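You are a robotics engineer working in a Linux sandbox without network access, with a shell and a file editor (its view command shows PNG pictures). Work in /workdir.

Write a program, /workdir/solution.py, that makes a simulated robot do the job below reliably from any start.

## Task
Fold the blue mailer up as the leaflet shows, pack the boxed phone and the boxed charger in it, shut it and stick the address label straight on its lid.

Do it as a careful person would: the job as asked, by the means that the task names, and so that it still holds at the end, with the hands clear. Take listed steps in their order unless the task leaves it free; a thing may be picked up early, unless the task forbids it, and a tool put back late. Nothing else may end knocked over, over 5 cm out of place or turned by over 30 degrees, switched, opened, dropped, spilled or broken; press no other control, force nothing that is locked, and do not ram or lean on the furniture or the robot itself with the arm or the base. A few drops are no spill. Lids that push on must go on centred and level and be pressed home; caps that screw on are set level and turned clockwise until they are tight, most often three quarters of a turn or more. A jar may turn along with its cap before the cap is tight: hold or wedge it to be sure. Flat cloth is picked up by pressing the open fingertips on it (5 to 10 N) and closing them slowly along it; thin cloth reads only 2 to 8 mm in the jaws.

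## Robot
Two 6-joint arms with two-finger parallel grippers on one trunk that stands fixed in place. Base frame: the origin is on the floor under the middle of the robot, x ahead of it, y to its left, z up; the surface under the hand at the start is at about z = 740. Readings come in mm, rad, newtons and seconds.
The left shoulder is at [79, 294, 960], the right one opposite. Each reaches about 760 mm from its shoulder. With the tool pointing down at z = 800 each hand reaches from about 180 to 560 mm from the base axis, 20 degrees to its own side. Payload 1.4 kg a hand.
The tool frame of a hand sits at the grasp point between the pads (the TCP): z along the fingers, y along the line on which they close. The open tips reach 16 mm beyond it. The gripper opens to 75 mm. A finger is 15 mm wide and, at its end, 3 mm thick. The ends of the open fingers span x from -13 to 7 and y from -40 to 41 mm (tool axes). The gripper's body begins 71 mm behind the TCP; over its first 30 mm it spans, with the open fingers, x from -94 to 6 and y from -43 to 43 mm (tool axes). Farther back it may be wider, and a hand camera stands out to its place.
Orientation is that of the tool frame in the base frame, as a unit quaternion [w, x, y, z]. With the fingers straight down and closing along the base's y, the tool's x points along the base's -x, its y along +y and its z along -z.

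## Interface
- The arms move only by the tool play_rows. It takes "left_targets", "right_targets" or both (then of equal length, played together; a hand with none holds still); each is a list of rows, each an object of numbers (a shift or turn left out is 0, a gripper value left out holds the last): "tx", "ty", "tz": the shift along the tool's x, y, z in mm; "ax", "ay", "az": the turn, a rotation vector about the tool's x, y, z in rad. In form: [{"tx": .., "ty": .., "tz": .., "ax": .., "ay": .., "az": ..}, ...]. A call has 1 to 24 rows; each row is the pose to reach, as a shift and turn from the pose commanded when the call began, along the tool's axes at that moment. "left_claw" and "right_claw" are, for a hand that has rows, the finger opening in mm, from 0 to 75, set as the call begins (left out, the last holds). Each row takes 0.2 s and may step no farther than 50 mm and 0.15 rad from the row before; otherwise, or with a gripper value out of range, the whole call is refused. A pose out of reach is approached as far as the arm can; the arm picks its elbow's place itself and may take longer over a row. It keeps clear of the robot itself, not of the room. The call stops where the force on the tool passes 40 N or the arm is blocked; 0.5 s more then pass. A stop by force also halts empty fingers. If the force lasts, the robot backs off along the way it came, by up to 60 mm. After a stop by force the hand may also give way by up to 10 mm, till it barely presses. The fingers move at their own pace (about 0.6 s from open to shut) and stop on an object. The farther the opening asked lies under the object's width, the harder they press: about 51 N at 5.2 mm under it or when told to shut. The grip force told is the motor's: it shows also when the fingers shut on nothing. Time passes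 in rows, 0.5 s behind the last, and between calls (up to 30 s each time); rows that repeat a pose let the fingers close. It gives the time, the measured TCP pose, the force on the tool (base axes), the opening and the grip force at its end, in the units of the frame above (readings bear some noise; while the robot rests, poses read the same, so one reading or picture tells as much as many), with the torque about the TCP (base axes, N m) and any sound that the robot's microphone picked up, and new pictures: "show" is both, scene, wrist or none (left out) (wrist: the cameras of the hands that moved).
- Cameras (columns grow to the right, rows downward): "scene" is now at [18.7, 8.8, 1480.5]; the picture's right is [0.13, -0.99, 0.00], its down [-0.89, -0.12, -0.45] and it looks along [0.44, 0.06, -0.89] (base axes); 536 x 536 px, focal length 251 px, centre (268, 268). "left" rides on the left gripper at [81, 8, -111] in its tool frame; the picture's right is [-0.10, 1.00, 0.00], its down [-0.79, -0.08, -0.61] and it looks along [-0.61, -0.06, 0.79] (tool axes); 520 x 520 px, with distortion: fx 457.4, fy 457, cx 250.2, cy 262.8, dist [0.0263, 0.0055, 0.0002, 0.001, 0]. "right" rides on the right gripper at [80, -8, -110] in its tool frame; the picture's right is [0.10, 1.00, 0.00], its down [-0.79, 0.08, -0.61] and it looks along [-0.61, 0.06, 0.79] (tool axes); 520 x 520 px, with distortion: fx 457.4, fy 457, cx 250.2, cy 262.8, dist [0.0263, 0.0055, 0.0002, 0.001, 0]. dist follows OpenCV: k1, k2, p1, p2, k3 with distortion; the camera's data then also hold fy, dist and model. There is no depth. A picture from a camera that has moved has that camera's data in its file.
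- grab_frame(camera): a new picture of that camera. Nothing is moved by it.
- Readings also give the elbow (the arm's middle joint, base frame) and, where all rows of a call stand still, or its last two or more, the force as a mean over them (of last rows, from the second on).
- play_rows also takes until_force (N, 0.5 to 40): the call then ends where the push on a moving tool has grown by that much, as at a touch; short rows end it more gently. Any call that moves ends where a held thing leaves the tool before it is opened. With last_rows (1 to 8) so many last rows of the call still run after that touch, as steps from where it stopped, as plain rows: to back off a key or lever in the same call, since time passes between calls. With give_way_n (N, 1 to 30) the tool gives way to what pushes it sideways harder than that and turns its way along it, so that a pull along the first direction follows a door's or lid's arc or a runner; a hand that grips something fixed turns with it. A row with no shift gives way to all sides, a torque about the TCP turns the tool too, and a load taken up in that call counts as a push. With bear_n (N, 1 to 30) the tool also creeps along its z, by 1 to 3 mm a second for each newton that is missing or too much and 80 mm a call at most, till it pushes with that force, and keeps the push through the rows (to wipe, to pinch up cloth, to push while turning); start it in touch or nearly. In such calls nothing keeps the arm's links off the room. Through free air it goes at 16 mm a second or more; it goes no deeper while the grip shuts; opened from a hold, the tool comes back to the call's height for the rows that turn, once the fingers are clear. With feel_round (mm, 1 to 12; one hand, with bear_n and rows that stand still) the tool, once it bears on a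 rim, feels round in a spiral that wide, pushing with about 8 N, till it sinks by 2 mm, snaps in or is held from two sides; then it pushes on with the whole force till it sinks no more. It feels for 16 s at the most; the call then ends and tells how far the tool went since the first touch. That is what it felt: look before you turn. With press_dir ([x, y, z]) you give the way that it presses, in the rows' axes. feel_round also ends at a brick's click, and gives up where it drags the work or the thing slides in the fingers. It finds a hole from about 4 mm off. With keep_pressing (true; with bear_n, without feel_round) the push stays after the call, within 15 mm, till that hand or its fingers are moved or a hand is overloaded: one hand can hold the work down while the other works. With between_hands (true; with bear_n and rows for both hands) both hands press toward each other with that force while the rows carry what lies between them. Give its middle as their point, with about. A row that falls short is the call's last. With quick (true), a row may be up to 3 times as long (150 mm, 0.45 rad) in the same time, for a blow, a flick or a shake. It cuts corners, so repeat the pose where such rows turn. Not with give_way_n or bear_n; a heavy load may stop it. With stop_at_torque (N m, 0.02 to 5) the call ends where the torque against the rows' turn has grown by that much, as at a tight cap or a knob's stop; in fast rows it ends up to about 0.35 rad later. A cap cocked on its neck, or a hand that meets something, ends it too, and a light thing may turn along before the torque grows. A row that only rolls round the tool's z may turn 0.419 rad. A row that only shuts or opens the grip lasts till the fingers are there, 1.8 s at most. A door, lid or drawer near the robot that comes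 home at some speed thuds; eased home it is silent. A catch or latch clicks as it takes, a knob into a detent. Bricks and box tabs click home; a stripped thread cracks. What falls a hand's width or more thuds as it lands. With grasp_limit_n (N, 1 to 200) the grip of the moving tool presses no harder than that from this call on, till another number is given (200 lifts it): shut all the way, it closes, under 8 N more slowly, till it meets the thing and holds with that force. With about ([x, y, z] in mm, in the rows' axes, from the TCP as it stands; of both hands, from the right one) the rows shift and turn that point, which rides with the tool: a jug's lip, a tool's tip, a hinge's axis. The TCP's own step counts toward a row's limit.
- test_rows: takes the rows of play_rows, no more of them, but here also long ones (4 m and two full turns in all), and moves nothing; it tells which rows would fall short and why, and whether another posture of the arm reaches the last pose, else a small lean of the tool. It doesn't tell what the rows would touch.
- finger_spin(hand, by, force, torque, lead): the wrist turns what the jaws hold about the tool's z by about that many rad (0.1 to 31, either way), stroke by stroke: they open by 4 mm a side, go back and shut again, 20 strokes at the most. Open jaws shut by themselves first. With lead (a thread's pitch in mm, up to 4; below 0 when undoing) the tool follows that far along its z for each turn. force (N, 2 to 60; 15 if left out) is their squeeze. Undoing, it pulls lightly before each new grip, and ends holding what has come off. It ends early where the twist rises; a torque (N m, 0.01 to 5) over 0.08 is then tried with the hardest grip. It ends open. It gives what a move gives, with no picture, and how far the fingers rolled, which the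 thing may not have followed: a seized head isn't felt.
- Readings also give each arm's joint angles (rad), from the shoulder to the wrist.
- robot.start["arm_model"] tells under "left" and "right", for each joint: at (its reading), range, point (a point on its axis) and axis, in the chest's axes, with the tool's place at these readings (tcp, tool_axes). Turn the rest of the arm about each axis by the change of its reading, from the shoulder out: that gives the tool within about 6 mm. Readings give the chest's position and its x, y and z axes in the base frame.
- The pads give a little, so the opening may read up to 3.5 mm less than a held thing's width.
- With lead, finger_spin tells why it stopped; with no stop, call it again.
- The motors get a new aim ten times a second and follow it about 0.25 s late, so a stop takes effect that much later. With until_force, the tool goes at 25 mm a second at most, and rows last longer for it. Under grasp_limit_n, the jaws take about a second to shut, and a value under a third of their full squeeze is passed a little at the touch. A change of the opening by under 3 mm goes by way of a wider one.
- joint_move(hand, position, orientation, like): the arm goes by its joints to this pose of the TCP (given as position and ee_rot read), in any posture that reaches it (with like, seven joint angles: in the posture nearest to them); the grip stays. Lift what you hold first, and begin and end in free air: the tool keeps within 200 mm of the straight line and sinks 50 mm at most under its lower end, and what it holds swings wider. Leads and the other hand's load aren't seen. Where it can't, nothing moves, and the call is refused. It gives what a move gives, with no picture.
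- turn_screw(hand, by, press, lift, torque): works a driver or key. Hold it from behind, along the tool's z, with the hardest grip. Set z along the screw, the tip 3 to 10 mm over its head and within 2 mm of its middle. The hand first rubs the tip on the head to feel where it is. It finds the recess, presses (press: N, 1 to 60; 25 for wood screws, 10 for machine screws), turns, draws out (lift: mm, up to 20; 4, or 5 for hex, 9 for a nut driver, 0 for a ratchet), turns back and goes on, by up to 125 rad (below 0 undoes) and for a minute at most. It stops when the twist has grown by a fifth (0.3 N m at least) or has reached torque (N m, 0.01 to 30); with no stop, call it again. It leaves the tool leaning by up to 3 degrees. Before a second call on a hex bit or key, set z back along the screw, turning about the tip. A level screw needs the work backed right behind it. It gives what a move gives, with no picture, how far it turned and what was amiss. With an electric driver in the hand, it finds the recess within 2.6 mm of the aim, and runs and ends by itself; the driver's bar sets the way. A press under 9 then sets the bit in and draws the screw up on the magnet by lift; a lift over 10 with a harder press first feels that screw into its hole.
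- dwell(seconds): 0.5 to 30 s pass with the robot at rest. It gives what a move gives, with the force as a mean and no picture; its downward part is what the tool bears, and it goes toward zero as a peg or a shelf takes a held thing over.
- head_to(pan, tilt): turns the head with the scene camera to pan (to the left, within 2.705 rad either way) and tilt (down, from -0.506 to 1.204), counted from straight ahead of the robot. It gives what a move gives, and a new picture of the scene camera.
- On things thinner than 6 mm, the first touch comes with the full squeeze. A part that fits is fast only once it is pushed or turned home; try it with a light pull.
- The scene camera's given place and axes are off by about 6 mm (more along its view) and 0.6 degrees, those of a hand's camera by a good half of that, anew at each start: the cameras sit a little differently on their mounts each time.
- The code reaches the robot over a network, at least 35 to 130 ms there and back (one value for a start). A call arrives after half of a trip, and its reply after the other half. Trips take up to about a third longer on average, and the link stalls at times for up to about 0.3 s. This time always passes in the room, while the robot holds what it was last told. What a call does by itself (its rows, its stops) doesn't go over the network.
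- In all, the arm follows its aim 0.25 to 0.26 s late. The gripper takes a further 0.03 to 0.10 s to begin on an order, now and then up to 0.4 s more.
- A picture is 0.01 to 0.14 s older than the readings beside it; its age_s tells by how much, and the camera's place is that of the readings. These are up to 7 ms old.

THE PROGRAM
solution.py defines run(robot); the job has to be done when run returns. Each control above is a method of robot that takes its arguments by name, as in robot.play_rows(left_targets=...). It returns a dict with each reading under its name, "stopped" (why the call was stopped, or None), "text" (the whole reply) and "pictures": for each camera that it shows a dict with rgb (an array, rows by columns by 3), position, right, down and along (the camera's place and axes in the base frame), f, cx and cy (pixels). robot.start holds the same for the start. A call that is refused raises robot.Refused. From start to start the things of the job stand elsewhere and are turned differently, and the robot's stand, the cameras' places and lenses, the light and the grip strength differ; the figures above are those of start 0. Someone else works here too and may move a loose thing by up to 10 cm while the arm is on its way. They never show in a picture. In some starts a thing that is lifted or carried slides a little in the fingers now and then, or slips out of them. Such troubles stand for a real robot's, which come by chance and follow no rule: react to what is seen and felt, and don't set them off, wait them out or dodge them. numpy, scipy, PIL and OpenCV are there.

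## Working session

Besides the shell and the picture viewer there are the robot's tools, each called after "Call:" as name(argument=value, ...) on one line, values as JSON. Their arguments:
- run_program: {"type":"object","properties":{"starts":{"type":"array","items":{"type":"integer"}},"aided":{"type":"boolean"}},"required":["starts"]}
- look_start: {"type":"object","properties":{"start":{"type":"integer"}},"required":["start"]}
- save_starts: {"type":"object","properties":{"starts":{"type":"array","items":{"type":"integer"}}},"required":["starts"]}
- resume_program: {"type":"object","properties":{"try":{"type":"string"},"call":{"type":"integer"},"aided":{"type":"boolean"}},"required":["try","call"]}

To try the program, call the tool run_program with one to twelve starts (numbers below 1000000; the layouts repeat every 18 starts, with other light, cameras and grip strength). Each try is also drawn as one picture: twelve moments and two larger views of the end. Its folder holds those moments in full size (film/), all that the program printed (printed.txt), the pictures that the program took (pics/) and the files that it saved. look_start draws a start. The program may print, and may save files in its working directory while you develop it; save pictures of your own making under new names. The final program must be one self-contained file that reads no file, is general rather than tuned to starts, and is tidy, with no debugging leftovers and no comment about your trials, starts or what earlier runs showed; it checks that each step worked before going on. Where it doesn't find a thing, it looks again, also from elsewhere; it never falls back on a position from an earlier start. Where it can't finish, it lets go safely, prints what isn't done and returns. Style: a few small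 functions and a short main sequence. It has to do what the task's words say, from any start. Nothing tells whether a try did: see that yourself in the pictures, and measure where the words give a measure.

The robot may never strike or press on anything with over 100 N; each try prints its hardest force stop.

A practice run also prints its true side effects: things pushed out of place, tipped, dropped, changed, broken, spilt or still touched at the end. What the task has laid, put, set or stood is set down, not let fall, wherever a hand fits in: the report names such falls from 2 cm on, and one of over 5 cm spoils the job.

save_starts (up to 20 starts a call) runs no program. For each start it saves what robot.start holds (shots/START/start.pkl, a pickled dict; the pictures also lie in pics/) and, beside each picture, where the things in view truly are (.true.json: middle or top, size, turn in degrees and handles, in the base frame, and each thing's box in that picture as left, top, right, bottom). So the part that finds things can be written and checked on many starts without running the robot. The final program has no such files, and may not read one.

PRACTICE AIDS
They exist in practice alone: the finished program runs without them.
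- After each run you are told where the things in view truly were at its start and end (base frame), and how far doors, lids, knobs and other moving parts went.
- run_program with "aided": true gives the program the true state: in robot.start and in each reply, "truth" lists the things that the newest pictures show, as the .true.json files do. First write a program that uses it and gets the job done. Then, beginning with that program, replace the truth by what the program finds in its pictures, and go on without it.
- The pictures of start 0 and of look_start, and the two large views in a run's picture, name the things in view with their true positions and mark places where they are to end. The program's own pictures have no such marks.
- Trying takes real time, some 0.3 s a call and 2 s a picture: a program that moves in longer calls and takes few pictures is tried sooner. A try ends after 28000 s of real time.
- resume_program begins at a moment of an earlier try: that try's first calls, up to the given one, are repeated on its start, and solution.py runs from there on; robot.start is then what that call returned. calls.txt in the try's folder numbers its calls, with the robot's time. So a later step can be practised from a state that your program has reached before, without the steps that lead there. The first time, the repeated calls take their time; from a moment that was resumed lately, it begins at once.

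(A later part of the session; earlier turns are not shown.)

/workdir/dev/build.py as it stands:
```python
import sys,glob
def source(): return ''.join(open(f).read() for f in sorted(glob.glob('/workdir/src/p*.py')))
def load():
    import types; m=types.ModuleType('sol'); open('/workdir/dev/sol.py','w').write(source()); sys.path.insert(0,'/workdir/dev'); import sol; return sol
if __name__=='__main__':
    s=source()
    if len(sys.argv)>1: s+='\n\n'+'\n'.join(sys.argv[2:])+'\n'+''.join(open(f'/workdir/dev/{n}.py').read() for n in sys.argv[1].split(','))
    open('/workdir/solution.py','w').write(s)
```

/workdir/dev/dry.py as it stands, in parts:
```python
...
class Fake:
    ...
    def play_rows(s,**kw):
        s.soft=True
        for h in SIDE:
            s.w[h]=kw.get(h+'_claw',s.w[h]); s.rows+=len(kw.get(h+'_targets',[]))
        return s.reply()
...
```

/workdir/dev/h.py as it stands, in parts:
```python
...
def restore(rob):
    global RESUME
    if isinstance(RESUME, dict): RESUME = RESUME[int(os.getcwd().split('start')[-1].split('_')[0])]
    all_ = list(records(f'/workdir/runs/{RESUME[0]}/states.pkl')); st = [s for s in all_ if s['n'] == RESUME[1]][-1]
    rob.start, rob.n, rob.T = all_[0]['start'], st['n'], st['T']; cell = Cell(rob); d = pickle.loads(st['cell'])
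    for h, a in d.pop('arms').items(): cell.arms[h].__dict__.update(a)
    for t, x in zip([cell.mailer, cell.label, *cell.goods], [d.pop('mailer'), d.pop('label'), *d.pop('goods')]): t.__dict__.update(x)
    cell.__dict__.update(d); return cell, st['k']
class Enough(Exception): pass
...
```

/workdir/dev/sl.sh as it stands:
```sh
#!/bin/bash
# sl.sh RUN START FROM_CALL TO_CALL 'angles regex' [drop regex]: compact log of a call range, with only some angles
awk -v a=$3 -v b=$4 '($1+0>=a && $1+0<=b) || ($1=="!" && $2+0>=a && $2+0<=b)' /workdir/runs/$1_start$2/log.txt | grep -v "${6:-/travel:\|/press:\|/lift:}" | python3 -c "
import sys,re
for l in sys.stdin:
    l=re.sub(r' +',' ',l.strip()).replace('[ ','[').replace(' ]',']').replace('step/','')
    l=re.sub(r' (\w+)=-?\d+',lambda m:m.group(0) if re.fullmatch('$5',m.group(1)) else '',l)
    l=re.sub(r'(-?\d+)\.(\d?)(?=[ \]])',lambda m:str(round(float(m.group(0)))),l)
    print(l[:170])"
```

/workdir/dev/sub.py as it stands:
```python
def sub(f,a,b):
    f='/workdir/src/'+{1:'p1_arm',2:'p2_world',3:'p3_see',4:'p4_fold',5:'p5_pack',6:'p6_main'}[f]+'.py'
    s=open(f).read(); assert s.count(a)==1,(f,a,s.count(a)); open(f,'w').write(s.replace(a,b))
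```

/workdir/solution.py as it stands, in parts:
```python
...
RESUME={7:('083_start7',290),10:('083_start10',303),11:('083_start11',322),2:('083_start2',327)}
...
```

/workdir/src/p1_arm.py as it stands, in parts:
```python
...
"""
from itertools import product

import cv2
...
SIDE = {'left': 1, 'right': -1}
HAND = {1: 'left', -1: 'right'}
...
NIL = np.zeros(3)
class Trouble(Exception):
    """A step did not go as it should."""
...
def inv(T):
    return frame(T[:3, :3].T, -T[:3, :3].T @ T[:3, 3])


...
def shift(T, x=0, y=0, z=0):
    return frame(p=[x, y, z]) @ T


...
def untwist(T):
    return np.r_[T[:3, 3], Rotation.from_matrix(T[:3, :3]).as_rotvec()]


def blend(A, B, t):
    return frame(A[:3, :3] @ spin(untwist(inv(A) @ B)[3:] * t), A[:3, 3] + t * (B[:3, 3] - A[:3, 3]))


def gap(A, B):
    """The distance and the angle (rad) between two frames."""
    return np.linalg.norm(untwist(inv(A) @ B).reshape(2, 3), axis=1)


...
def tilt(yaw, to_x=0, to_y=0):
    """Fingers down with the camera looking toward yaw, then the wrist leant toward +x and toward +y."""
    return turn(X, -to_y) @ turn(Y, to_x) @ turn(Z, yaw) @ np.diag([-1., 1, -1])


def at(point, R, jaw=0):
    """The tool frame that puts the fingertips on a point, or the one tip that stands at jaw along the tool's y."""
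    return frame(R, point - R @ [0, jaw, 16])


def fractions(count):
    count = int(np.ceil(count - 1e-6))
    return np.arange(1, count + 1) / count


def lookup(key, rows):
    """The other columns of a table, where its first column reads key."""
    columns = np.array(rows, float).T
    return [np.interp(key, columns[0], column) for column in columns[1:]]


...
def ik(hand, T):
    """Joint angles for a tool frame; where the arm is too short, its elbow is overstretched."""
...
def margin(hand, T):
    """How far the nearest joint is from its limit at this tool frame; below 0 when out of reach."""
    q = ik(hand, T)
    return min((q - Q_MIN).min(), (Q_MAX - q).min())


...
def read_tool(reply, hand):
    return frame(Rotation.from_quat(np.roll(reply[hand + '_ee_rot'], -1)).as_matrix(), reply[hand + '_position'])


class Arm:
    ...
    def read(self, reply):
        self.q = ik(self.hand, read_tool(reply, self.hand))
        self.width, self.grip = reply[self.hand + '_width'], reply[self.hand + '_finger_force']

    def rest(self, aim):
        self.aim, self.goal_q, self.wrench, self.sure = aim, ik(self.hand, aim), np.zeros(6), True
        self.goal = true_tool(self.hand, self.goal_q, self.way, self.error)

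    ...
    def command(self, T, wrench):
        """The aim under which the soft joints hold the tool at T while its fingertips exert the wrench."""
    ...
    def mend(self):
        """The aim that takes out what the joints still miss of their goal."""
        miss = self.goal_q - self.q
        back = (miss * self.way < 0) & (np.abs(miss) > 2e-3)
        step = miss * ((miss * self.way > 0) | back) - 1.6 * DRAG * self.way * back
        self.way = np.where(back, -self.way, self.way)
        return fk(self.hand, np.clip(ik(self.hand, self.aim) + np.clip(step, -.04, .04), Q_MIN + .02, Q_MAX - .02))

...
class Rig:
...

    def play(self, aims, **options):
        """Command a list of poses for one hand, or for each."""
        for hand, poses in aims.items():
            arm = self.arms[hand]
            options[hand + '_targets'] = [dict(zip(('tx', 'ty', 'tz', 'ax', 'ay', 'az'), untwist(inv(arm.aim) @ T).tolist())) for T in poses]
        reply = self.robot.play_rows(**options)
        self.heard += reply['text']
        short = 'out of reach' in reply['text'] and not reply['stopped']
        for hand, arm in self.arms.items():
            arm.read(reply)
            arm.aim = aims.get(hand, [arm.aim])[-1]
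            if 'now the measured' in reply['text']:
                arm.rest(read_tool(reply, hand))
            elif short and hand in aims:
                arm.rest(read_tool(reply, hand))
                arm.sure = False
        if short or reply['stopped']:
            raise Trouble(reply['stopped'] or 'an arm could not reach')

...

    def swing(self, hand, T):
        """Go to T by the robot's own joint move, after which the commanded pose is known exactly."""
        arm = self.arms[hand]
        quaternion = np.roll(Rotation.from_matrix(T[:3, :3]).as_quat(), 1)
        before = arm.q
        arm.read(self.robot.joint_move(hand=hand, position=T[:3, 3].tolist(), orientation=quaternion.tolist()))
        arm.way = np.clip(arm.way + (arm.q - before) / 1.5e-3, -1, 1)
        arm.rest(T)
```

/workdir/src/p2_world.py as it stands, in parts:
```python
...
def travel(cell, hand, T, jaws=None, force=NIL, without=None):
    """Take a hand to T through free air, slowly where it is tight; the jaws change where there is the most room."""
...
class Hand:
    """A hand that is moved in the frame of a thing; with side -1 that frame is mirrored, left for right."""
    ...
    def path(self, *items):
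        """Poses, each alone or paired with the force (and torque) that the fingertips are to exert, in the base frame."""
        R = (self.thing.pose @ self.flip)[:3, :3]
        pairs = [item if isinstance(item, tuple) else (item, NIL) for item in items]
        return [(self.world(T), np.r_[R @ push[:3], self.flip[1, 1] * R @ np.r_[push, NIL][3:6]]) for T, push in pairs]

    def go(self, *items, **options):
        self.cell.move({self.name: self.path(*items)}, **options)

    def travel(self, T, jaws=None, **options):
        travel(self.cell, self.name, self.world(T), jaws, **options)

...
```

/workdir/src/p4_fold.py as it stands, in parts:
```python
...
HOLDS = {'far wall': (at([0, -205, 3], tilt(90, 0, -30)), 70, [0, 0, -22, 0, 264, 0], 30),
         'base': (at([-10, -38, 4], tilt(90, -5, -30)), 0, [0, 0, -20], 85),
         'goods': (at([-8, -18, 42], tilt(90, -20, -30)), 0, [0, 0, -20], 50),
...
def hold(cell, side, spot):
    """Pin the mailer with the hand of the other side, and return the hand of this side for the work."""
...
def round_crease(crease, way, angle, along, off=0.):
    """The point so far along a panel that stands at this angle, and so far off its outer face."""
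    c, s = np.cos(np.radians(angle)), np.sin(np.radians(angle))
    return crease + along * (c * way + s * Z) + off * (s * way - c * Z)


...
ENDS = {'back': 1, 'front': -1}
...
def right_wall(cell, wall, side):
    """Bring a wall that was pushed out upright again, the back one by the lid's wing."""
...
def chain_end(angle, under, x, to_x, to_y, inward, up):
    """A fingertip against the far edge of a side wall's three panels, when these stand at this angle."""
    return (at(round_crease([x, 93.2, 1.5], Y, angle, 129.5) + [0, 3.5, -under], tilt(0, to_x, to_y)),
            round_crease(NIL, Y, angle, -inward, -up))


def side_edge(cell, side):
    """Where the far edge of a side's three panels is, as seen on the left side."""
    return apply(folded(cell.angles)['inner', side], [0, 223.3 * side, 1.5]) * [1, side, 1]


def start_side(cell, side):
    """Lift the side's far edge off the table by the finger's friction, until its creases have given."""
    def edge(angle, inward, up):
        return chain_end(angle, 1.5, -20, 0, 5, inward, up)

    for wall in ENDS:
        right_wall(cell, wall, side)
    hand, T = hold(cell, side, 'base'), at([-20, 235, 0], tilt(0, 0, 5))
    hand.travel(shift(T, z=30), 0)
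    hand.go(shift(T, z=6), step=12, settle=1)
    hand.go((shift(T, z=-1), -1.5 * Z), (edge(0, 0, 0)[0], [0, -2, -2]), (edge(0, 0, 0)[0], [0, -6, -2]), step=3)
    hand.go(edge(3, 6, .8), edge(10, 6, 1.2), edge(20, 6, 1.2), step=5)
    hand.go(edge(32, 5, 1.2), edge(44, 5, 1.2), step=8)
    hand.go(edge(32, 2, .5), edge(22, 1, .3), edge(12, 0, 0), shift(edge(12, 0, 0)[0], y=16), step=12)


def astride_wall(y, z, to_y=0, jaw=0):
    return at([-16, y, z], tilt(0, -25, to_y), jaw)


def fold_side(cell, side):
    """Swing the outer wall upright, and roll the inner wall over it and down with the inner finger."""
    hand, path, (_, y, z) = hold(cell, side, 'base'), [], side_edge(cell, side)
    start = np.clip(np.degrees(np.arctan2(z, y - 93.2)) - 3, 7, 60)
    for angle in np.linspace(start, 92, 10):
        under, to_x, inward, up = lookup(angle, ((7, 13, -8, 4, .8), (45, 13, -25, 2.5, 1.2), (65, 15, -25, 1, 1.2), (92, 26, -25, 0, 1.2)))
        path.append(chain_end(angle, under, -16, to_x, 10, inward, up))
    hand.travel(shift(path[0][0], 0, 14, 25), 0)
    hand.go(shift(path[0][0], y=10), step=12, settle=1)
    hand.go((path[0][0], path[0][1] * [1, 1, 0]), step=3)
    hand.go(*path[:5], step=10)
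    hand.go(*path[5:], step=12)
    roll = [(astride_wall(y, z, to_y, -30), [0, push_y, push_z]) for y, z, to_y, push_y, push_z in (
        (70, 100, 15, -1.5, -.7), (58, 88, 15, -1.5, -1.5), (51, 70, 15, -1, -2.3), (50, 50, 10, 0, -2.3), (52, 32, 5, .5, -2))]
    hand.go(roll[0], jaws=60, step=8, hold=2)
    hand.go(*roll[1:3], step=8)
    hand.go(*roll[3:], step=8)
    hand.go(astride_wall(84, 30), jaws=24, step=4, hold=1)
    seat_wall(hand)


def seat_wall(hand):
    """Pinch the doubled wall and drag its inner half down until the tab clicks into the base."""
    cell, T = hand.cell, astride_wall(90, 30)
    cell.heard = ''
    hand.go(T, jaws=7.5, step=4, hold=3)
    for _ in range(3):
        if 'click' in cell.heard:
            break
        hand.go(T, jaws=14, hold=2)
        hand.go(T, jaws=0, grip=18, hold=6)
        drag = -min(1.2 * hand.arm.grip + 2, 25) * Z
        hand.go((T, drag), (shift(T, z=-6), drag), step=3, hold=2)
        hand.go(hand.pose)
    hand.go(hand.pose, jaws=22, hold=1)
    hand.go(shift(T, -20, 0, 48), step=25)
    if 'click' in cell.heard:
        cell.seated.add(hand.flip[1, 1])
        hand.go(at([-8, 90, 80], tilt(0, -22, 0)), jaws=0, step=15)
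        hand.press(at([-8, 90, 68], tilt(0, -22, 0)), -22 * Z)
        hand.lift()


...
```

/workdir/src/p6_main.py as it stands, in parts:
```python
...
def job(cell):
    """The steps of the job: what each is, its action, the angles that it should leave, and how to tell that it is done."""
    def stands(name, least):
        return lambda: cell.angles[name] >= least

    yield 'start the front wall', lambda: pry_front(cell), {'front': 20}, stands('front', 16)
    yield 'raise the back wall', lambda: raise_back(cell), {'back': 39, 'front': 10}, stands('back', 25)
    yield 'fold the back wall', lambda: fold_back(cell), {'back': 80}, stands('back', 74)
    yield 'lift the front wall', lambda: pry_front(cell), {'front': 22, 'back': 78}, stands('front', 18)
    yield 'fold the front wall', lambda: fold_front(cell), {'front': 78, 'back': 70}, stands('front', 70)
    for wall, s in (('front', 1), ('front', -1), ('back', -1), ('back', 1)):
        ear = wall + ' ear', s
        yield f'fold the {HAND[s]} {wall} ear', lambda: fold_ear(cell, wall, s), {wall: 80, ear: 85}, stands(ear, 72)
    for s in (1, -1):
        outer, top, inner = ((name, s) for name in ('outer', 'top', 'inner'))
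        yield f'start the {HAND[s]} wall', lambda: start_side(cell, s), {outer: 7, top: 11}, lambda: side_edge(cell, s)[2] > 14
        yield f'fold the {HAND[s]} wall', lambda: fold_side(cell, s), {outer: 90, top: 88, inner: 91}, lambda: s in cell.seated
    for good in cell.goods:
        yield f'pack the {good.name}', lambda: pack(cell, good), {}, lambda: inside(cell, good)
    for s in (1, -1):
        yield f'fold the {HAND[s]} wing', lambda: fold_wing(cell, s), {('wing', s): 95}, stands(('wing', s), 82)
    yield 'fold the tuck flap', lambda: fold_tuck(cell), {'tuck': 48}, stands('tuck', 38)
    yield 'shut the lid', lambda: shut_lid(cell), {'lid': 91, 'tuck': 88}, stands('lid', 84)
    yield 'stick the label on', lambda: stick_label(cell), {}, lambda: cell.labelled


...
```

```bash
cd /workdir; cat runs/084*/log.txt | cut -c1-200; cat runs/084*/calls.txt | tail -3
```

```text
Traceback (most recent call last):
  File "solution.py", line 1694, in run
    if OPT('experiment'): keep(cell, max(first, 0), 'exp'); log('=== exp', rob.n); experiment(cell); raise Enough
                          ~~~~^^^^^^^^^^^^^^^^^^^^^^^^^^^^
  File "solution.py", line 1672, in keep
    dump('states.pkl', dict(k=k, what=what, n=rob.n, cell=pickle.dumps(cell.__dict__ | dict(arms={h: a.__dict__ for h, a in cell.arms.items()}, mailer=cell.mailer.__dict__, label=cell.label.__dict__, 
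                                              ^^^^^
AttributeError: 'NoneType' object has no attribute 'n'

301 635.5 s play_rows
302 635.6 s grab_frame
303 635.7 s grab_frame
```

```bash
cd /workdir; sed -i "s/    cell.__dict__.update(d); return cell, st\['k'\]/    cell.__dict__.update(d, robot=rob); return cell, st['k']/" dev/h.py; python3 dev/build.py h,x_lift "TRUTH=0" "RESUME={7:('083_start7',290),10:('083_start10',303),11:('083_start11',322),2:('083_start2',327)}"
```

```text
(no output)
```

Call:
resume_program(try="083_start10", call=303, aided=true)

```text
start 10: the program ran to its end; ended at 810 s after 112 calls; force stops 0; side effects: pc mailer is still touched; picture: runs/085_start10/film.png
truly, at the start (base frame, mm): blue mailer middle [416.0, 26.0, 741.0], turned -72.0 degrees; boxed phone middle [413.0, -379.0, 749.0], turned -5.0 degrees; blue mailer inside top [420.0, 27.0, 743.0], turned -72.0 degrees; boxed charger middle [514.0, -248.0, 750.0], turned -82.0 degrees; address label middle [425.0, 374.0, 815.0], turned -102.0 degrees; blue mailer left front ear middle [303.0, 107.0, 741.0], turned to -0.0 degrees (shut 90.0, open 0.0); blue mailer left outer wall middle [377.0, 144.0, 741.0], turned to -0.0 degrees (shut 90.0, open 0.0); blue mailer right front ear middle [374.0, -107.0, 741.0], turned to -0.0 degrees (shut 90.0, open 0.0); blue mailer left wall top middle [366.0, 177.0, 741.0], turned to -0.0 degrees (shut 90.0, open 0.0); blue mailer front wall middle [337.0, 0.0, 741.0], turned to 0.0 degrees (shut 90.0, open 0.0); blue mailer left inner wall middle [355.0, 210.0, 741.0], turned to -0.0 degrees (shut 90.0, open 0.0); blue mailer left back ear middle [458.0, 158.0, 741.0], turned to 0.0 degrees (shut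 90.0, open 0.0); blue mailer right outer wall middle [455.0, -93.0, 741.0], turned to -0.0 degrees (shut 90.0, open 0.0); blue mailer right wall top middle [466.0, -126.0, 741.0], turned to -0.0 degrees (shut 90.0, open 0.0); blue mailer right inner wall middle [477.0, -158.0, 741.0], turned to -0.0 degrees (shut 90.0, open 0.0); blue mailer back wall middle [495.0, 52.0, 741.0], turned to -0.0 degrees (shut 90.0, open 0.0)
truly, at the end (base frame, mm): blue mailer middle [367.0, -13.0, 741.0], turned -94.0 degrees; boxed phone middle [413.0, -379.0, 749.0], turned -5.0 degrees; blue mailer inside top [371.0, -13.0, 743.0], turned -94.0 degrees; address label middle [425.0, 374.0, 815.0], turned -102.0 degrees; blue mailer left inner wall middle [380.0, 180.0, 742.0], turned to 0.7 degrees (shut 90.0, open 0.0); blue mailer right front ear middle [324.0, -104.0, 776.0], turned to 79.8 degrees (shut 90.0, open 0.0); blue mailer front wall middle [308.0, -9.0, 772.0], turned to 76.4 degrees (shut 90.0, open 0.0); blue mailer right back ear middle [396.0, -107.0, 776.0], turned to 85.3 degrees (shut 90.0, open 0.0); blue mailer back wall middle [425.0, -17.0, 772.0], turned to 78.0 degrees (shut 90.0, open 0.0); blue mailer right outer wall middle [358.0, -138.0, 742.0], turned to 0.0 degrees (shut 90.0, open 0.0); blue mailer left wall top middle [377.0, 147.0, 742.0], turned to 0.5 degrees (shut 90.0, open 0.0); blue mailer right wall top middle [356.0, -172.0, 742.0], turned to -0.1 degrees (shut 90.0, open 0.0); blue mailer left outer wall middle [375.0, 112.0, 741.0], turned to 0.0 degrees (shut 90.0, open 0.0); blue mailer lid middle [442.0, -18.0, 852.0], turned to 0.0 degrees (shut 90.0, open 0.0); blue mailer right lid wing middle [433.0, -123.0, 852.0], turned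 to 3.8 degrees (shut 90.0, open 0.0); blue mailer left front ear middle [336.0, 84.0, 776.0], turned to 77.9 degrees (shut 90.0, open 0.0)
truly, parts that move: blue mailer left front ear turns from 90 (shut) to 0 (open) degrees: -0 at the start, -0 to 78.2 on the way, 77.9 at the end; blue mailer left outer wall turns from 90 (shut) to 0 (open) degrees: -0 at the start, -0 to 5.6 on the way, 0 at the end; blue mailer right front ear turns from 90 (shut) to 0 (open) degrees: -0 at the start, -0 to 80.1 on the way, 79.8 at the end; blue mailer left wall top turns from 90 (shut) to 0 (open) degrees: -0 at the start, -0 to 8.3 on the way, 0.5 at the end; blue mailer front wall turns from 90 (shut) to 0 (open) degrees: 0 at the start, 0 to 76.5 on the way, 76.4 at the end; blue mailer left inner wall turns from 90 (shut) to 0 (open) degrees: -0 at the start, -0 to 8.2 on the way, 0.7 at the end; blue mailer left back ear turns from 90 (shut) to 0 (open) degrees: 0 at the start, 0 to 78.5 on the way, 78.3 at the end; blue mailer right outer wall turns from 90 (shut) to 0 (open) degrees: -0 at the start, -0 to 0.1 on the way, 0 at the end
prepare 415 M[367 -13 -3.6] lfe=78 rfe=80 F=76 lbe=78 B=78 rbe=85 rw=4 Tk=-3
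```

```bash
cd /workdir; ls runs | tail -1; grep -h "####\|!\|===\|Error" runs/085*/log.txt | cut -c1-200
```

```text
085_start10
=== exp 303
#### TRIAL 0 5 6 -27 [-25.6 221.1   1. ] [-25.6 218.   20.2] lifted 14 M[369 -3 -4.0] lfe=7
#### TRIAL 0 5 10 -27 [-26.6 213.9   1.4] [-26.8 209.1  21.7] lifted 18 M[368 -11 -3.7] lfe=
#### TRIAL 30 20 6 -27 [-27.8 213.9   1.7] [-27.6 212.3  21.5] lifted 14 M[368 -11 -4.0] lfe=
#### TRIAL 30 20 10 -27 [-26.8 212.4   2.9] [-26.8 209.8  22.3] lifted 17 M[368 -11 -4.0] lfe=
#### TRIAL 30 12 6 -27 [-23.3 213.1   1.5] [-22.9 211.5  20.4] lifted 13 M[368 -11 -4.0] lfe=
#### TRIAL 30 12 10 -27 [-24.4 211.6   2.3] [-23.9 209.8  20.1] lifted 15 M[368 -12 -4.0] lfe=
#### TRIAL 30 30 6 -27 [-29.3 204.4   6.6] [-29.9 199.4  27. ] lifted 0 M[367 -12 -4.0] lfe=
#### TRIAL 30 30 3 -27 [-27.6 216.8   2.4] [-27.9 211.3  23.7] lifted 0 M[367 -12 -4.0] lfe=
#### TRIAL 30 20 3 -27 [-27.9 216.8   2. ] [-26.2 210.3  22.6] lifted 0 M[367 -12 -4.0] lfe=
#### TRIAL 0 5 6 -27 [-25.6 211.5   1.6] [-23.4 195.4  23.3] lifted 3 M[367 -12 -4.0] lfe=
#### TRIAL 0 5 10 -27 [-25.8 210.5   2.4] [-26.1 208.   20.7] lifted 16 M[367 -12 -3.7] lfe=
#### TRIAL 30 20 6 -27 [-27.7 212.4   1.7] [-27.5 210.9  22.1] lifted 14 M[367 -12 -3.7] lfe=
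#### TRIAL 30 20 10 -27 [-26.8 211.1   2.3] [-26.7 209.1  22.3] lifted 16 M[367 -12 -3.7] lfe=
#### TRIAL 30 12 6 -27 [-25.9 212.1   1.8] [-25.4 210.4  21.3] lifted 13 M[367 -13 -3.7] lfe=
#### TRIAL 30 12 10 -27 [-24.  210.3   2.4] [-23.7 208.7  21.1] lifted 16 M[367 -13 -3.7] lfe=
#### TRIAL 30 30 6 -27 [-29.3 212.4   3.6] [-30.3 199.5  27.6] lifted 1 M[367 -13 -3.6] lfe=
#### TRIAL 30 30 3 -27 [-27.4 217.2   2.6] [-28.6 211.6  24.3] lifted 1 M[367 -13 -3.6] lfe=
#### TRIAL 30 20 3 -27 [-26.5 218.6   1.5] [-26.5 211.3  21.6] lifted 1 M[367 -13 -3.6] lfe=
=== stop prepare M[367 -13 -3.6] lfe=78 rfe=80 F=76 lbe=78 B=78 rbe=85 rw=4 Tk=-3
```

```bash
cd /workdir; cat dev/sub.py
cat > /tmp/e.py <<'E'
import sys; sys.path.insert(0,'/workdir/dev')
from sub import sub
s=open('/workdir/src/p1_arm.py').read()
a=s.index("    def play(self, aims"); b=s.index("    def swing(")
s=s[:a]+'''    def play(self, rows, **options):
        """Command rows of poses, for one hand or both, in as many steps and calls as the robot needs."""
        steps = [{hand: arm.aim for hand, arm in self.arms.items()}]
        for row in rows:
            last = steps[-1]
            parts = fractions(max(max(1, *gap(last[hand], T) / [49, .148]) for hand, T in row.items()))
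            steps += [{**last, **{hand: blend(last[hand], T, part) for hand, T in row.items()}} for part in parts]
        for k in range(1, len(steps), 24):
            now = steps[k:k + 24]
            targets = {hand + '_targets': [dict(zip(('tx', 'ty', 'tz', 'ax', 'ay', 'az'), untwist(inv(steps[k - 1][hand]) @ step[hand]).tolist()))
                                           for step in now] for hand in rows[0]}
            reply = self.robot.play_rows(**targets, **options)
            self.heard += reply['text']
            reset, short = 'now the measured' in reply['text'], 'out of reach' in reply['text'] and not reply['stopped']
            for hand, arm in self.arms.items():
                arm.read(reply)
                arm.aim = read_tool(reply, hand) if reset or short and hand in rows[0] else now[-1][hand]
            if 'left the tool' in (reply['stopped'] or '') and not short and not any(len(arm.load) for arm in self.arms.values()):
                return self.play(steps[k - 1 + min(len(now), int(re.findall(r'row (\\d+)|$', reply['stopped'])[0] or 1)):], **options)
            if short or reply['stopped']:
                for hand in SIDE if reset else rows[0]:
                    self.arms[hand].rest(self.arms[hand].aim, sure=reset)
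                raise Trouble(reply['stopped'] or 'an arm could not reach')

    def move(self, paths, step=10, jaws=None, hold=0, settle=0, grip=200):
        """Take one hand, or both in step, through lists of (true tool frame, wrench), by at most step mm a row."""
        arms, rows = [self.arms[hand] for hand in paths], []
        if min(margin(hand, T) for hand, path in paths.items() for T, _ in path) < -.15:
            raise Trouble('a pose lies beyond the arm')
        for ends in zip(*paths.values()):
            legs = [(arm, arm.goal, arm.wrench, *end) for arm, end in zip(arms, ends)]
            count = max(max(1, *gap(A, B) / [step, min(.13, step / 100)], np.linalg.norm((g - f)[:3]) / 7) for _, A, f, B, g in legs)
            rows += [{arm.hand: arm.command(blend(A, B, t), f + (g - f) * t) for arm, A, f, B, g in legs} for t in fractions(count)]
        options = {} if jaws is None else {'grasp_limit_n': float(grip), **{hand + '_claw': float(jaws) for hand in paths}}
        self.play(rows + rows[-1:] * hold, **options)
        for _ in range(settle):
            self.play([{arm.hand: arm.mend() for arm in arms}])

'''+s[b:]
s=s.replace("from itertools import product\n","import re\nfrom itertools import product\n")
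s=s.replace("""    def rest(self, aim):
        self.aim, self.goal_q, self.wrench, self.sure = aim, ik(self.hand, aim), np.zeros(6), True""","""    def rest(self, aim, sure=True):
        self.aim, self.goal_q, self.wrench, self.sure = aim, ik(self.hand, aim), np.zeros(6), sure""")
open('/workdir/src/p1_arm.py','w').write(s)

s=open('/workdir/src/p4_fold.py').read()
a=s.index("def start_side("); b=s.index("def seat_wall(")
s=s[:a]+'''def start_side(cell, side):
    """Lift the side's far edge off the table by the friction of one pad, until its creases have given."""
    def edge(angle, inward=0, up=0):
        return at(round_crease([-27, 93.2, 0], Y, angle, 130), tilt(0, 0, 14), 15), round_crease(NIL, Y, angle, -inward, -up)

    for wall in ENDS:
        right_wall(cell, wall, side)
    hand, T = hold(cell, side, 'base'), edge(0)[0]
    hand.travel(shift(T, 0, 10, 30), 30)
    hand.go(shift(T, 0, 10, 6), step=12, settle=1)
    hand.go((shift(T, 0, 10, -1), -1.5 * Z), (T, [0, -2, -2]), (T, [0, -8, -2]), step=3)
    hand.go(edge(3, 8, .8), edge(10, 7.5, 1.2), edge(20, 6.5, 1.2), step=5)
    hand.go(edge(32, 5, 1.2), edge(44, 5, 1.2), step=8)
    hand.go(edge(32, 2, .5), edge(22, 1, .3), edge(12), shift(edge(12)[0], y=16), step=12)


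def astride_wall(y, z, to_y=0, jaw=0):
    return at([-16, y, z], tilt(0, -25, to_y), jaw)


# Rolling the inner wall over: where the inner fingertip goes, the hand's lean, the jaws, and the push to the left and up.
ROLL = ((79, 92, 15, 50, -2.5, -1), (73, 81, 15, 50, -3.5, -2), (67, 68, 15, 50, -2.5, -4), (65, 56, 8, 36, -1.5, -4.5),
        (63, 40, 0, 36, -.5, -4), (63, 27, 0, 36, 0, -3), (75, 22, 0, 22, 0, -3))


def fold_side(cell, side):
    """Swing the outer wall upright, and roll the inner wall over it and down with the inner finger."""
    hand, path, (_, y, z) = hold(cell, side, 'base'), [], side_edge(cell, side)
    start = np.clip(np.degrees(np.arctan2(z, y - 93.2)) - 3, 7, 60)
    for angle in np.linspace(start, 92, 10):
        under, to_x, inward, up = lookup(angle, ((7, 13, -8, 4, .8), (45, 13, -25, 2.5, 1.2), (65, 15, -25, 1, 1.2), (92, 30, -25, 0, 1.4)))
        path.append(chain_end(angle, under, -16, to_x, 10, inward, up))
    hand.travel(shift(path[0][0], 0, 14, 25), 0)
    hand.go(shift(path[0][0], y=10), step=12, settle=1)
    hand.go((path[0][0], path[0][1] * [1, 1, 0]), step=3)
    hand.go(*path[:5], step=10)
    hand.go(*path[5:], step=12)
    for y, z, to_y, jaws, *push in ROLL:
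        hand.go((astride_wall(y, z, to_y, -jaws / 2), [0, *push]), jaws=jaws, step=6)
    seat_wall(hand)


'''+s[b:]
s=s.replace("cell, T = hand.cell, astride_wall(90, 30)","cell, T = hand.cell, astride_wall(90, 22)")
open('/workdir/src/p4_fold.py','w').write(s)
E
python3 /tmp/e.py; grep -n "\.play(" src/*.py dev/dry.py; R="RESUME={7:('083_start7',290),10:('083_start10',303),11:('083_start11',322),2:('083_start2',327)}"; python3 dev/build.py h "TRUTH=1" "UNTIL=11" "TRIES=1" "$R"
```

```text
def sub(f,a,b):
    f='/workdir/src/'+{1:'p1_arm',2:'p2_world',3:'p3_see',4:'p4_fold',5:'p5_pack',6:'p6_main'}[f]+'.py'
    s=open(f).read(); assert s.count(a)==1,(f,a,s.count(a)); open(f,'w').write(s.replace(a,b))
src/p1_arm.py:270:                return self.play(steps[k - 1 + min(len(now), int(re.findall(r'row (\d+)|$', reply['stopped'])[0] or 1)):], **options)
src/p1_arm.py:286:        self.play(rows + rows[-1:] * hold, **options)
src/p1_arm.py:288:            self.play([{arm.hand: arm.mend() for arm in arms}])
```

Call:
resume_program(try="083_start10", call=303, aided=true)

```text
start 10: the program ran to its end; ended at 660 s after 12 calls; force stops 0; side effects: pc mailer is still touched; picture: runs/086_start10/film.png
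truly, at the start (base frame, mm): blue mailer middle [416.0, 26.0, 741.0], turned -72.0 degrees; boxed phone middle [413.0, -379.0, 749.0], turned -5.0 degrees; blue mailer inside top [420.0, 27.0, 743.0], turned -72.0 degrees; boxed charger middle [514.0, -248.0, 750.0], turned -82.0 degrees; address label middle [425.0, 374.0, 815.0], turned -102.0 degrees; blue mailer left front ear middle [303.0, 107.0, 741.0], turned to -0.0 degrees (shut 90.0, open 0.0); blue mailer left outer wall middle [377.0, 144.0, 741.0], turned to -0.0 degrees (shut 90.0, open 0.0); blue mailer right front ear middle [374.0, -107.0, 741.0], turned to -0.0 degrees (shut 90.0, open 0.0); blue mailer left wall top middle [366.0, 177.0, 741.0], turned to -0.0 degrees (shut 90.0, open 0.0); blue mailer front wall middle [337.0, 0.0, 741.0], turned to 0.0 degrees (shut 90.0, open 0.0); blue mailer left inner wall middle [355.0, 210.0, 741.0], turned to -0.0 degrees (shut 90.0, open 0.0); blue mailer left back ear middle [458.0, 158.0, 741.0], turned to 0.0 degrees (shut 90.0, open 0.0); blue mailer right outer wall middle [455.0, -93.0, 741.0], turned to -0.0 degrees (shut 90.0, open 0.0); blue mailer right wall top middle [466.0, -126.0, 741.0], turned to -0.0 degrees (shut 90.0, open 0.0); blue mailer right inner wall middle [477.0, -158.0, 741.0], turned to -0.0 degrees (shut 90.0, open 0.0); blue mailer back wall middle [495.0, 52.0, 741.0], turned to -0.0 degrees (shut 90.0, open 0.0)
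truly, at the end (base frame, mm): blue mailer middle [369.0, -7.0, 741.0], turned -94.0 degrees; boxed phone middle [413.0, -379.0, 749.0], turned -5.0 degrees; blue mailer inside top [373.0, -7.0, 743.0], turned -94.0 degrees; address label middle [425.0, 374.0, 815.0], turned -102.0 degrees; blue mailer right front ear middle [325.0, -98.0, 776.0], turned to 80.0 degrees (shut 90.0, open 0.0); blue mailer right back ear middle [397.0, -101.0, 775.0], turned to 85.5 degrees (shut 90.0, open 0.0); blue mailer front wall middle [310.0, -3.0, 772.0], turned to 76.5 degrees (shut 90.0, open 0.0); blue mailer back wall middle [426.0, -11.0, 773.0], turned to 78.7 degrees (shut 90.0, open 0.0); blue mailer right outer wall middle [360.0, -131.0, 742.0], turned to 0.0 degrees (shut 90.0, open 0.0); blue mailer right wall top middle [357.0, -166.0, 742.0], turned to -0.0 degrees (shut 90.0, open 0.0); blue mailer lid middle [442.0, -12.0, 852.0], turned to 0.1 degrees (shut 90.0, open 0.0); blue mailer right lid wing middle [433.0, -116.0, 852.0], turned to 4.0 degrees (shut 90.0, open 0.0); blue mailer left front ear middle [338.0, 90.0, 776.0], turned to 78.1 degrees (shut 90.0, open 0.0); blue mailer left back ear middle [411.0, 85.0, 775.0], turned to 78.4 degrees (shut 90.0, open 0.0); blue mailer right inner wall middle [355.0, -200.0, 742.0], turned to 0.1 degrees (shut 90.0, open 0.0); blue mailer left outer wall middle [377.0, 118.0, 742.0], turned to 0.3 degrees (shut 90.0, open 0.0)
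truly, parts that move: blue mailer left front ear turns from 90 (shut) to 0 (open) degrees: -0 at the start, -0 to 78.2 on the way, 78.1 at the end; blue mailer left outer wall turns from 90 (shut) to 0 (open) degrees: -0 at the start, -0 to 0.3 on the way, 0.3 at the end; blue mailer right front ear turns from 90 (shut) to 0 (open) degrees: -0 at the start, -0 to 80.1 on the way, 80 at the end; blue mailer left wall top turns from 90 (shut) to 0 (open) degrees: -0 at the start, -0.1 to -0 on the way, -0.1 at the end; blue mailer front wall turns from 90 (shut) to 0 (open) degrees: 0 at the start, 0 to 76.5 on the way, 76.5 at the end; blue mailer left inner wall turns from 90 (shut) to 0 (open) degrees: -0 at the start, -0 to 0.1 on the way, 0.1 at the end; blue mailer left back ear turns from 90 (shut) to 0 (open) degrees: 0 at the start, 0 to 78.5 on the way, 78.4 at the end; blue mailer right outer wall turns from 90 (shut) to 0 (open) degrees: -0 at the start, -0 to -0 on the way, 0 at the end
start the left wall FAILED Trouble('start the left wall') 315 M[369 -7 -4.0] lfe=78 rfe=80 F=76 lbe=78 B=79 rbe=86 rw=4 Tk=-3
```

```bash
cd /workdir; bash dev/sl.sh 086 10 300 400 'l[oti]|F|B'; grep -A12 Traceback runs/086*/log.txt
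```

```text
307 start_side:1138 l [-26 220 8] e[1 2 -1] w30 g0 r4 | M[370 -2 -4] F=76 B=79
308 start_side:1139 l [-25 204 6] e[2 -4 2] w30 g3 r8 | M[369 -5 -4] F=76 B=79
309 start_side:1140 l [-26 177 52] e[2 -24 4] w30 g0 r3 | M[369 -7 -4] F=76 B=79
310 start_side:1141 l [-26 154 94] e[0 -18 0] w30 g0 r2 | M[369 -7 -4] F=76 B=79
311 start_side:1142 l [-30 222 29] e[-3 1 -2] w30 g0 r2 | M[369 -7 -4] F=76 B=79
315 TRACK ['s', 'l'] err [2 -2 0] lo:-2/0 lt:5/-0 rw:0/4 (1.1s)
Traceback (most recent call last):
  File "solution.py", line 1703, in run
    step(cell, what, *task, **({'tries': TRIES} if OPT('TRIES') else {}))
    ~~~~^^^^^^^^^^^^^^^^^^^^^^^^^^^^^^^^^^^^^^^^^^^^^^^^^^^^^^^^^^^^^^^^^
  File "solution.py", line 1553, in step
    raise Trouble(what)
<run_path>.Trouble: start the left wall

=== stop start the left wall FAILED Trouble('start the left wall') M[369 -7 -4.0] lfe=78 rfe=80 F=76 lbe=78 B=79 rbe=86 rw=4 Tk=-3
```

```bash
cd /workdir; cat > /tmp/e.py <<'E'
import sys; sys.path.insert(0,'/workdir/dev')
from sub import sub
s=open('/workdir/src/p4_fold.py').read()
a=s.index("def start_side("); b=s.index("def astride_wall(")
s=s[:a]+'''def start_side(hand):
    """Lift the side's far edge off the table by the friction of one pad, until its creases have given."""
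    def edge(angle, inward=0, up=0):
        return at(round_crease([-27, 93.2, 0], Y, angle, 130), tilt(0, 0, 11), 15), round_crease(NIL, Y, angle, -inward, -up)

    T = edge(0)[0]
    for push in (8, 9, 7, 10):
        hand.travel(shift(T, 0, 12, 25), 30)
        hand.go(shift(T, 0, 12, 6), step=12, settle=1)
        hand.go((shift(T, 0, 12, -1), -4 * Z), (T, [0, -3, -4]), (T, [0, -push, -4]), (T, [0, -push, -1]), step=4)
        hand.go(edge(3, push, .8), edge(10, push - 1, 1.2), edge(20, 6, 1.2), step=5)
        if (hand.pose - hand.goal)[1, 3] > -13:
            hand.go(edge(32, 5, 1.2), edge(44, 5, 1.2), step=8)
            hand.go(edge(32, 2, .5), edge(22, 1, .3), edge(12), shift(edge(12)[0], y=16), step=12)
            return
        hand.go(edge(20), step=15)
    raise Trouble('the side does not come off the table')


'''+s[b:]
open('/workdir/src/p4_fold.py','w').write(s)
sub(4,"""    hand, path, (_, y, z) = hold(cell, side, 'base'), [], side_edge(cell, side)
    start = np.clip(np.degrees(np.arctan2(z, y - 93.2)) - 3, 7, 60)
    for angle in np.linspace(start, 92, 10):
""","""    for wall in ENDS:
        right_wall(cell, wall, side)
    hand, path = hold(cell, side, 'base'), []
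    start_side(hand)
    for angle in np.linspace(7, 92, 10):
""")
sub(4,"""    hand.travel(shift(path[0][0], 0, 14, 25), 0)
    hand.go(shift(path[0][0], y=10), step=12, settle=1)
""","""    hand.go(shift(path[0][0], 0, 14, 20), jaws=0, step=12)
    hand.go(shift(path[0][0], y=10), step=12, settle=1)
""")
sub(4,"0, [0, 0, -20], 85),","0, [0, 3, -21], 85),")
sub(6,"""        yield f'start the {HAND[s]} wall', lambda: start_side(cell, s), {outer: 7, top: 11}, lambda: side_edge(cell, s)[2] > 14
""","")
E
python3 /tmp/e.py; cat > dev/x_side.py <<'E'
def experiment(cell):
    h = Hand(cell, 'right', 1); h.go((h.goal, [0, 3, -21]))
    fold_side(cell, 1)
E
R="RESUME={7:('083_start7',290),10:('083_start10',303),11:('083_start11',322),2:('083_start2',327)}"; python3 dev/build.py h,x_side "TRUTH=1" "$R"
```

```text
(no output)
```

Call:
resume_program(try="083_start10", call=303, aided=true)

```text
start 10: the program ran to its end; ended at 708 s after 43 calls; force stops 0; side effects: pc mailer is still touched; pc mailer left roll is still touched; pc mailer left inner is still touched; picture: runs/087_start10/film.png
truly, at the start (base frame, mm): blue mailer middle [416.0, 26.0, 741.0], turned -72.0 degrees; boxed phone middle [413.0, -379.0, 749.0], turned -5.0 degrees; blue mailer inside top [420.0, 27.0, 743.0], turned -72.0 degrees; boxed charger middle [514.0, -248.0, 750.0], turned -82.0 degrees; address label middle [425.0, 374.0, 815.0], turned -102.0 degrees; blue mailer left front ear middle [303.0, 107.0, 741.0], turned to -0.0 degrees (shut 90.0, open 0.0); blue mailer left outer wall middle [377.0, 144.0, 741.0], turned to -0.0 degrees (shut 90.0, open 0.0); blue mailer right front ear middle [374.0, -107.0, 741.0], turned to -0.0 degrees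 (shut 90.0, open 0.0); blue mailer left wall top middle [366.0, 177.0, 741.0], turned to -0.0 degrees (shut 90.0, open 0.0); blue mailer front wall middle [337.0, 0.0, 741.0], turned to 0.0 degrees (shut 90.0, open 0.0); blue mailer left inner wall middle [355.0, 210.0, 741.0], turned to -0.0 degrees (shut 90.0, open 0.0); blue mailer left back ear middle [458.0, 158.0, 741.0], turned to 0.0 degrees (shut 90.0, open 0.0); blue mailer right outer wall middle [455.0, -93.0, 741.0], turned to -0.0 degrees (shut 90.0, open 0.0); blue mailer right wall top middle [466.0, -126.0, 741.0], turned to -0.0 degrees (shut 90.0, open 0.0); blue mailer right inner wall middle [477.0, -158.0, 741.0], turned to -0.0 degrees (shut 90.0, open 0.0); blue mailer back wall middle [495.0, 52.0, 741.0], turned to -0.0 degrees (shut 90.0, open 0.0)
truly, at the end (base frame, mm): blue mailer middle [367.0, -2.0, 741.0], turned -93.0 degrees; boxed phone middle [413.0, -379.0, 749.0], turned -5.0 degrees; blue mailer inside top [371.0, -3.0, 743.0], turned -93.0 degrees; blue mailer left inner wall middle [371.0, 70.0, 803.0], turned to 77.6 degrees (shut 90.0, open 0.0); blue mailer left front ear middle [336.0, 91.0, 776.0], turned to 86.4 degrees (shut 90.0, open 0.0); blue mailer right front ear middle [326.0, -94.0, 775.0], turned to 80.1 degrees (shut 90.0, open 0.0); blue mailer left outer wall middle [372.0, 97.0, 773.0], turned to 79.4 degrees (shut 90.0, open 0.0); blue mailer right back ear middle [397.0, -96.0, 775.0], turned to 85.6 degrees (shut 90.0, open 0.0); blue mailer front wall middle [309.0, 1.0, 772.0], turned to 78.2 degrees (shut 90.0, open 0.0); blue mailer back wall middle [425.0, -5.0, 773.0], turned to 78.3 degrees (shut 90.0, open 0.0); blue mailer right outer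 wall middle [360.0, -127.0, 742.0], turned to 0.6 degrees (shut 90.0, open 0.0); blue mailer left back ear middle [407.0, 87.0, 775.0], turned to 86.5 degrees (shut 90.0, open 0.0); blue mailer left lid wing middle [446.0, 99.0, 852.0], turned to 1.0 degrees (shut 90.0, open 0.0); blue mailer right wall top middle [358.0, -162.0, 742.0], turned to -0.0 degrees (shut 90.0, open 0.0); blue mailer lid middle [441.0, -6.0, 852.0], turned to 0.1 degrees (shut 90.0, open 0.0); blue mailer right lid wing middle [434.0, -111.0, 852.0], turned to 3.9 degrees (shut 90.0, open 0.0)
truly, parts that move: blue mailer left front ear turns from 90 (shut) to 0 (open) degrees: -0 at the start, -0 to 106.3 on the way, 86.4 at the end; blue mailer left outer wall turns from 90 (shut) to 0 (open) degrees: -0 at the start, -0 to 94.3 on the way, 79.4 at the end; blue mailer right front ear turns from 90 (shut) to 0 (open) degrees: -0 at the start, -0 to 80.1 on the way, 80.1 at the end; blue mailer left wall top turns from 90 (shut) to 0 (open) degrees: -0 at the start, -0.5 to 68.4 on the way, 36.1 at the end; blue mailer front wall turns from 90 (shut) to 0 (open) degrees: 0 at the start, 0 to 78.2 on the way, 78.2 at the end; blue mailer left inner wall turns from 90 (shut) to 0 (open) degrees: -0 at the start, -0.4 to 122.9 on the way, 77.6 at the end; blue mailer left back ear turns from 90 (shut) to 0 (open) degrees: 0 at the start, 0 to 107.3 on the way, 86.5 at the end; blue mailer right outer wall turns from 90 (shut) to 0 (open) degrees: -0 at the start, -0 to 0.8 on the way, 0.6 at the end
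prepare 346 M[367 -2 -3.0] lfe=86 lo=80 rfe=80 lt=36 F=78 li=78 lbe=86 B=78 rbe=86 rw=4 Tk=-3
```

```bash
cd /workdir; bash dev/sl.sh 087 10 300 400 'l[oti]|F|B'; grep -A12 Traceback runs/087*/log.txt
```

```text
304 run/experiment:1712 r [-15 -36 2] e[-5 -1 -2] w0 g39 r14 | M[370 -2 -4] F=76 B=79
308 fold_side/start_side:1137 l [-27 222 7] e[0 1 -1] w30 g0 r3 | M[370 -2 -4] F=76 B=79
309 fold_side/start_side:1138 l [-26 206 4] e[1 -2 1] w31 g3 r8 | M[370 -2 -4] F=76 B=79
310 fold_side/start_side:1139 l [-24 178 51] e[2 -23 3] w30 g0 r3 | M[370 -2 -4] F=76 B=79
311 fold_side/start_side:1144 l [-26 197 48] e[1 -3 1] w30 g0 r4 | M[370 -2 -4] F=76 B=79
314 fold_side/start_side:1137 l [-29 221 8] e[-2 1 -1] w30 g0 r6 | M[370 -2 -4] F=76 B=79
315 fold_side/start_side:1138 l [-26 206 4] e[1 -3 1] w31 g4 r9 | M[370 -2 -4] F=76 B=79
316 fold_side/start_side:1139 l [-26 196 48] e[1 -5 1] w30 g2 r4 | M[370 -2 -4] lo=7 lt=14 F=76 li=14 B=79
317 fold_side/start_side:1141 l [-26 168 90] e[1 -4 -3] w30 g1 r4 | M[370 -3 -4] lo=28 lt=19 F=76 li=14 B=79
318 fold_side/start_side:1142 l [-30 223 30] e[-3 2 0] w30 g0 r4 | M[370 -3 -4] lo=10 lt=6 F=76 B=79
319 experiment/fold_side:1166 l [-17 241 25] e[-1 2 0] w0 g38 r6 | M[370 -3 -4] lo=8 lt=5 F=76 B=79
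321 experiment/fold_side:1167 l [-14 236 3] e[2 1 -1] w0 g38 r5 | M[370 -3 -4] lo=8 lt=5 F=76 B=79
322 experiment/fold_side:1168 l [-15 224 4] e[1 -1 0] w0 g38 r5 | M[370 -3 -4] lo=8 lt=5 F=76 B=79
323 experiment/fold_side:1169 l [-12 182 84] e[4 -6 4] w0 g38 r6 | M[370 -3 -4] lo=33 lt=17 F=76 li=12 B=79
324 experiment/fold_side:1170 l [-15 87 102] e[1 -6 1] w0 g38 r6 | M[370 -3 -4] lo=90 lt=12 F=75 li=6 B=76
325 experiment/fold_side:1172 l [-15 99 89] e[1 -4 4] w51 g0 r3 | M[370 -3 -4] lo=94 lt=19 F=75 li=10 B=76
326 experiment/fold_side:1172 l [-15 88 77] e[1 -9 2] w51 g0 r6 | M[369 -3 -4] lo=94 lt=44 F=75 li=12 B=76
327 experiment/fold_side:1172 l [-15 85 63] e[1 -7 1] w50 g0 r6 | M[369 -3 -4] lo=94 lt=61 F=75 li=27 B=76
328 experiment/fold_side:1172 l [-16 77 55] e[0 -6 1] w36 g0 r5 | M[369 -3 -4] lo=91 lt=68 F=75 li=48 B=76
329 experiment/fold_side:1172 l [-18 76 38] e[-2 -5 -2] w36 g1 r5 | M[369 -3 -4] lo=89 lt=63 F=74 li=76 B=76
330 experiment/fold_side:1172 l [-20 79 24] e[-4 -2 -4] w36 g1 r4 | M[369 -3 -4] lo=89 lt=61 F=74 li=91 B=76
331 experiment/fold_side:1172 l [-19 82 22] e[-3 -4 0] w25 g2 r5 | M[369 -3 -4] lo=89 lt=56 F=75 li=105 B=76
332 fold_side/seat_wall:1180 l [-19 90 22] e[-3 0 0] w8 g38 r7 | M[369 -3 -4] lo=90 lt=57 F=75 li=122 B=76
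333 fold_side/seat_wall:1184 l [-18 86 22] e[-2 -4 0] w15 g12 r3 | M[369 -3 -4] lo=90 lt=49 F=75 li=122 B=76
334 fold_side/seat_wall:1185 l [-18 87 22] e[-2 -3 0] w14 g15 r2 | M[369 -3 -4] lo=90 lt=49 F=76 li=123 B=76
335 fold_side/seat_wall:1187 l [-23 90 13] e[-7 0 -3] w10 g18 r23 | M[369 -3 -4] lo=90 lt=55 F=76 li=123 B=77
336 fold_side/seat_wall:1188 l [-19 89 16] e[4 -2 3] w10 g17 r3 | M[369 -3 -4] lo=90 lt=56 F=76 li=122 B=77
337 fold_side/seat_wall:1184 l [-18 86 19] e[-2 -4 -3] w15 g7 r5 | M[369 -3 -4] t1 lo=90 lt=50 F=76 li=122 B=77
338 fold_side/seat_wall:1185 l [-20 88 19] e[-4 -2 -3] w11 g15 r4 | M[369 -2 -4] t1 lo=90 lt=54 F=77 li=122 B=77
339 fold_side/seat_wall:1187 l [-28 91 13] e[-12 1 -3] w9 g18 r25 | M[367 -2 -3] lo=90 lt=57 F=77 li=122 B=78
340 fold_side/seat_wall:1188 l [-23 89 16] e[5 -3 4] w9 g18 r5 | M[367 -2 -3] lo=90 lt=58 F=77 li=122 B=78
341 fold_side/seat_wall:1184 l [-22 87 17] e[-6 -3 -5] w15 g3 r5 | M[367 -2 -3] lo=90 lt=52 F=77 li=121 B=78
342 fold_side/seat_wall:1185 l [-22 90 17] e[-6 0 -5] w8 g24 r6 | M[367 -2 -3] lo=90 lt=57 F=78 li=122 B=78
343 fold_side/seat_wall:1187 l [-29 92 11] e[-13 2 -5] w8 g24 r26 | M[367 -2 -3] lo=90 lt=58 F=78 li=122 B=78
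344 fold_side/seat_wall:1188 l [-22 90 16] e[7 -3 5] w8 g24 r8 | M[367 -2 -3] lo=90 lt=58 F=78 li=121 B=78
345 fold_side/seat_wall:1189 l [-21 88 17] e[1 -2 1] w22 g0 r3 | M[367 -2 -3] lo=90 lt=52 F=78 li=119 B=78
346 fold_side/seat_wall:1190 l [-36 93 71] e[0 3 1] w22 g0 r5 | M[367 -2 -3] lo=80 lt=36 F=78 li=78 B=78
```

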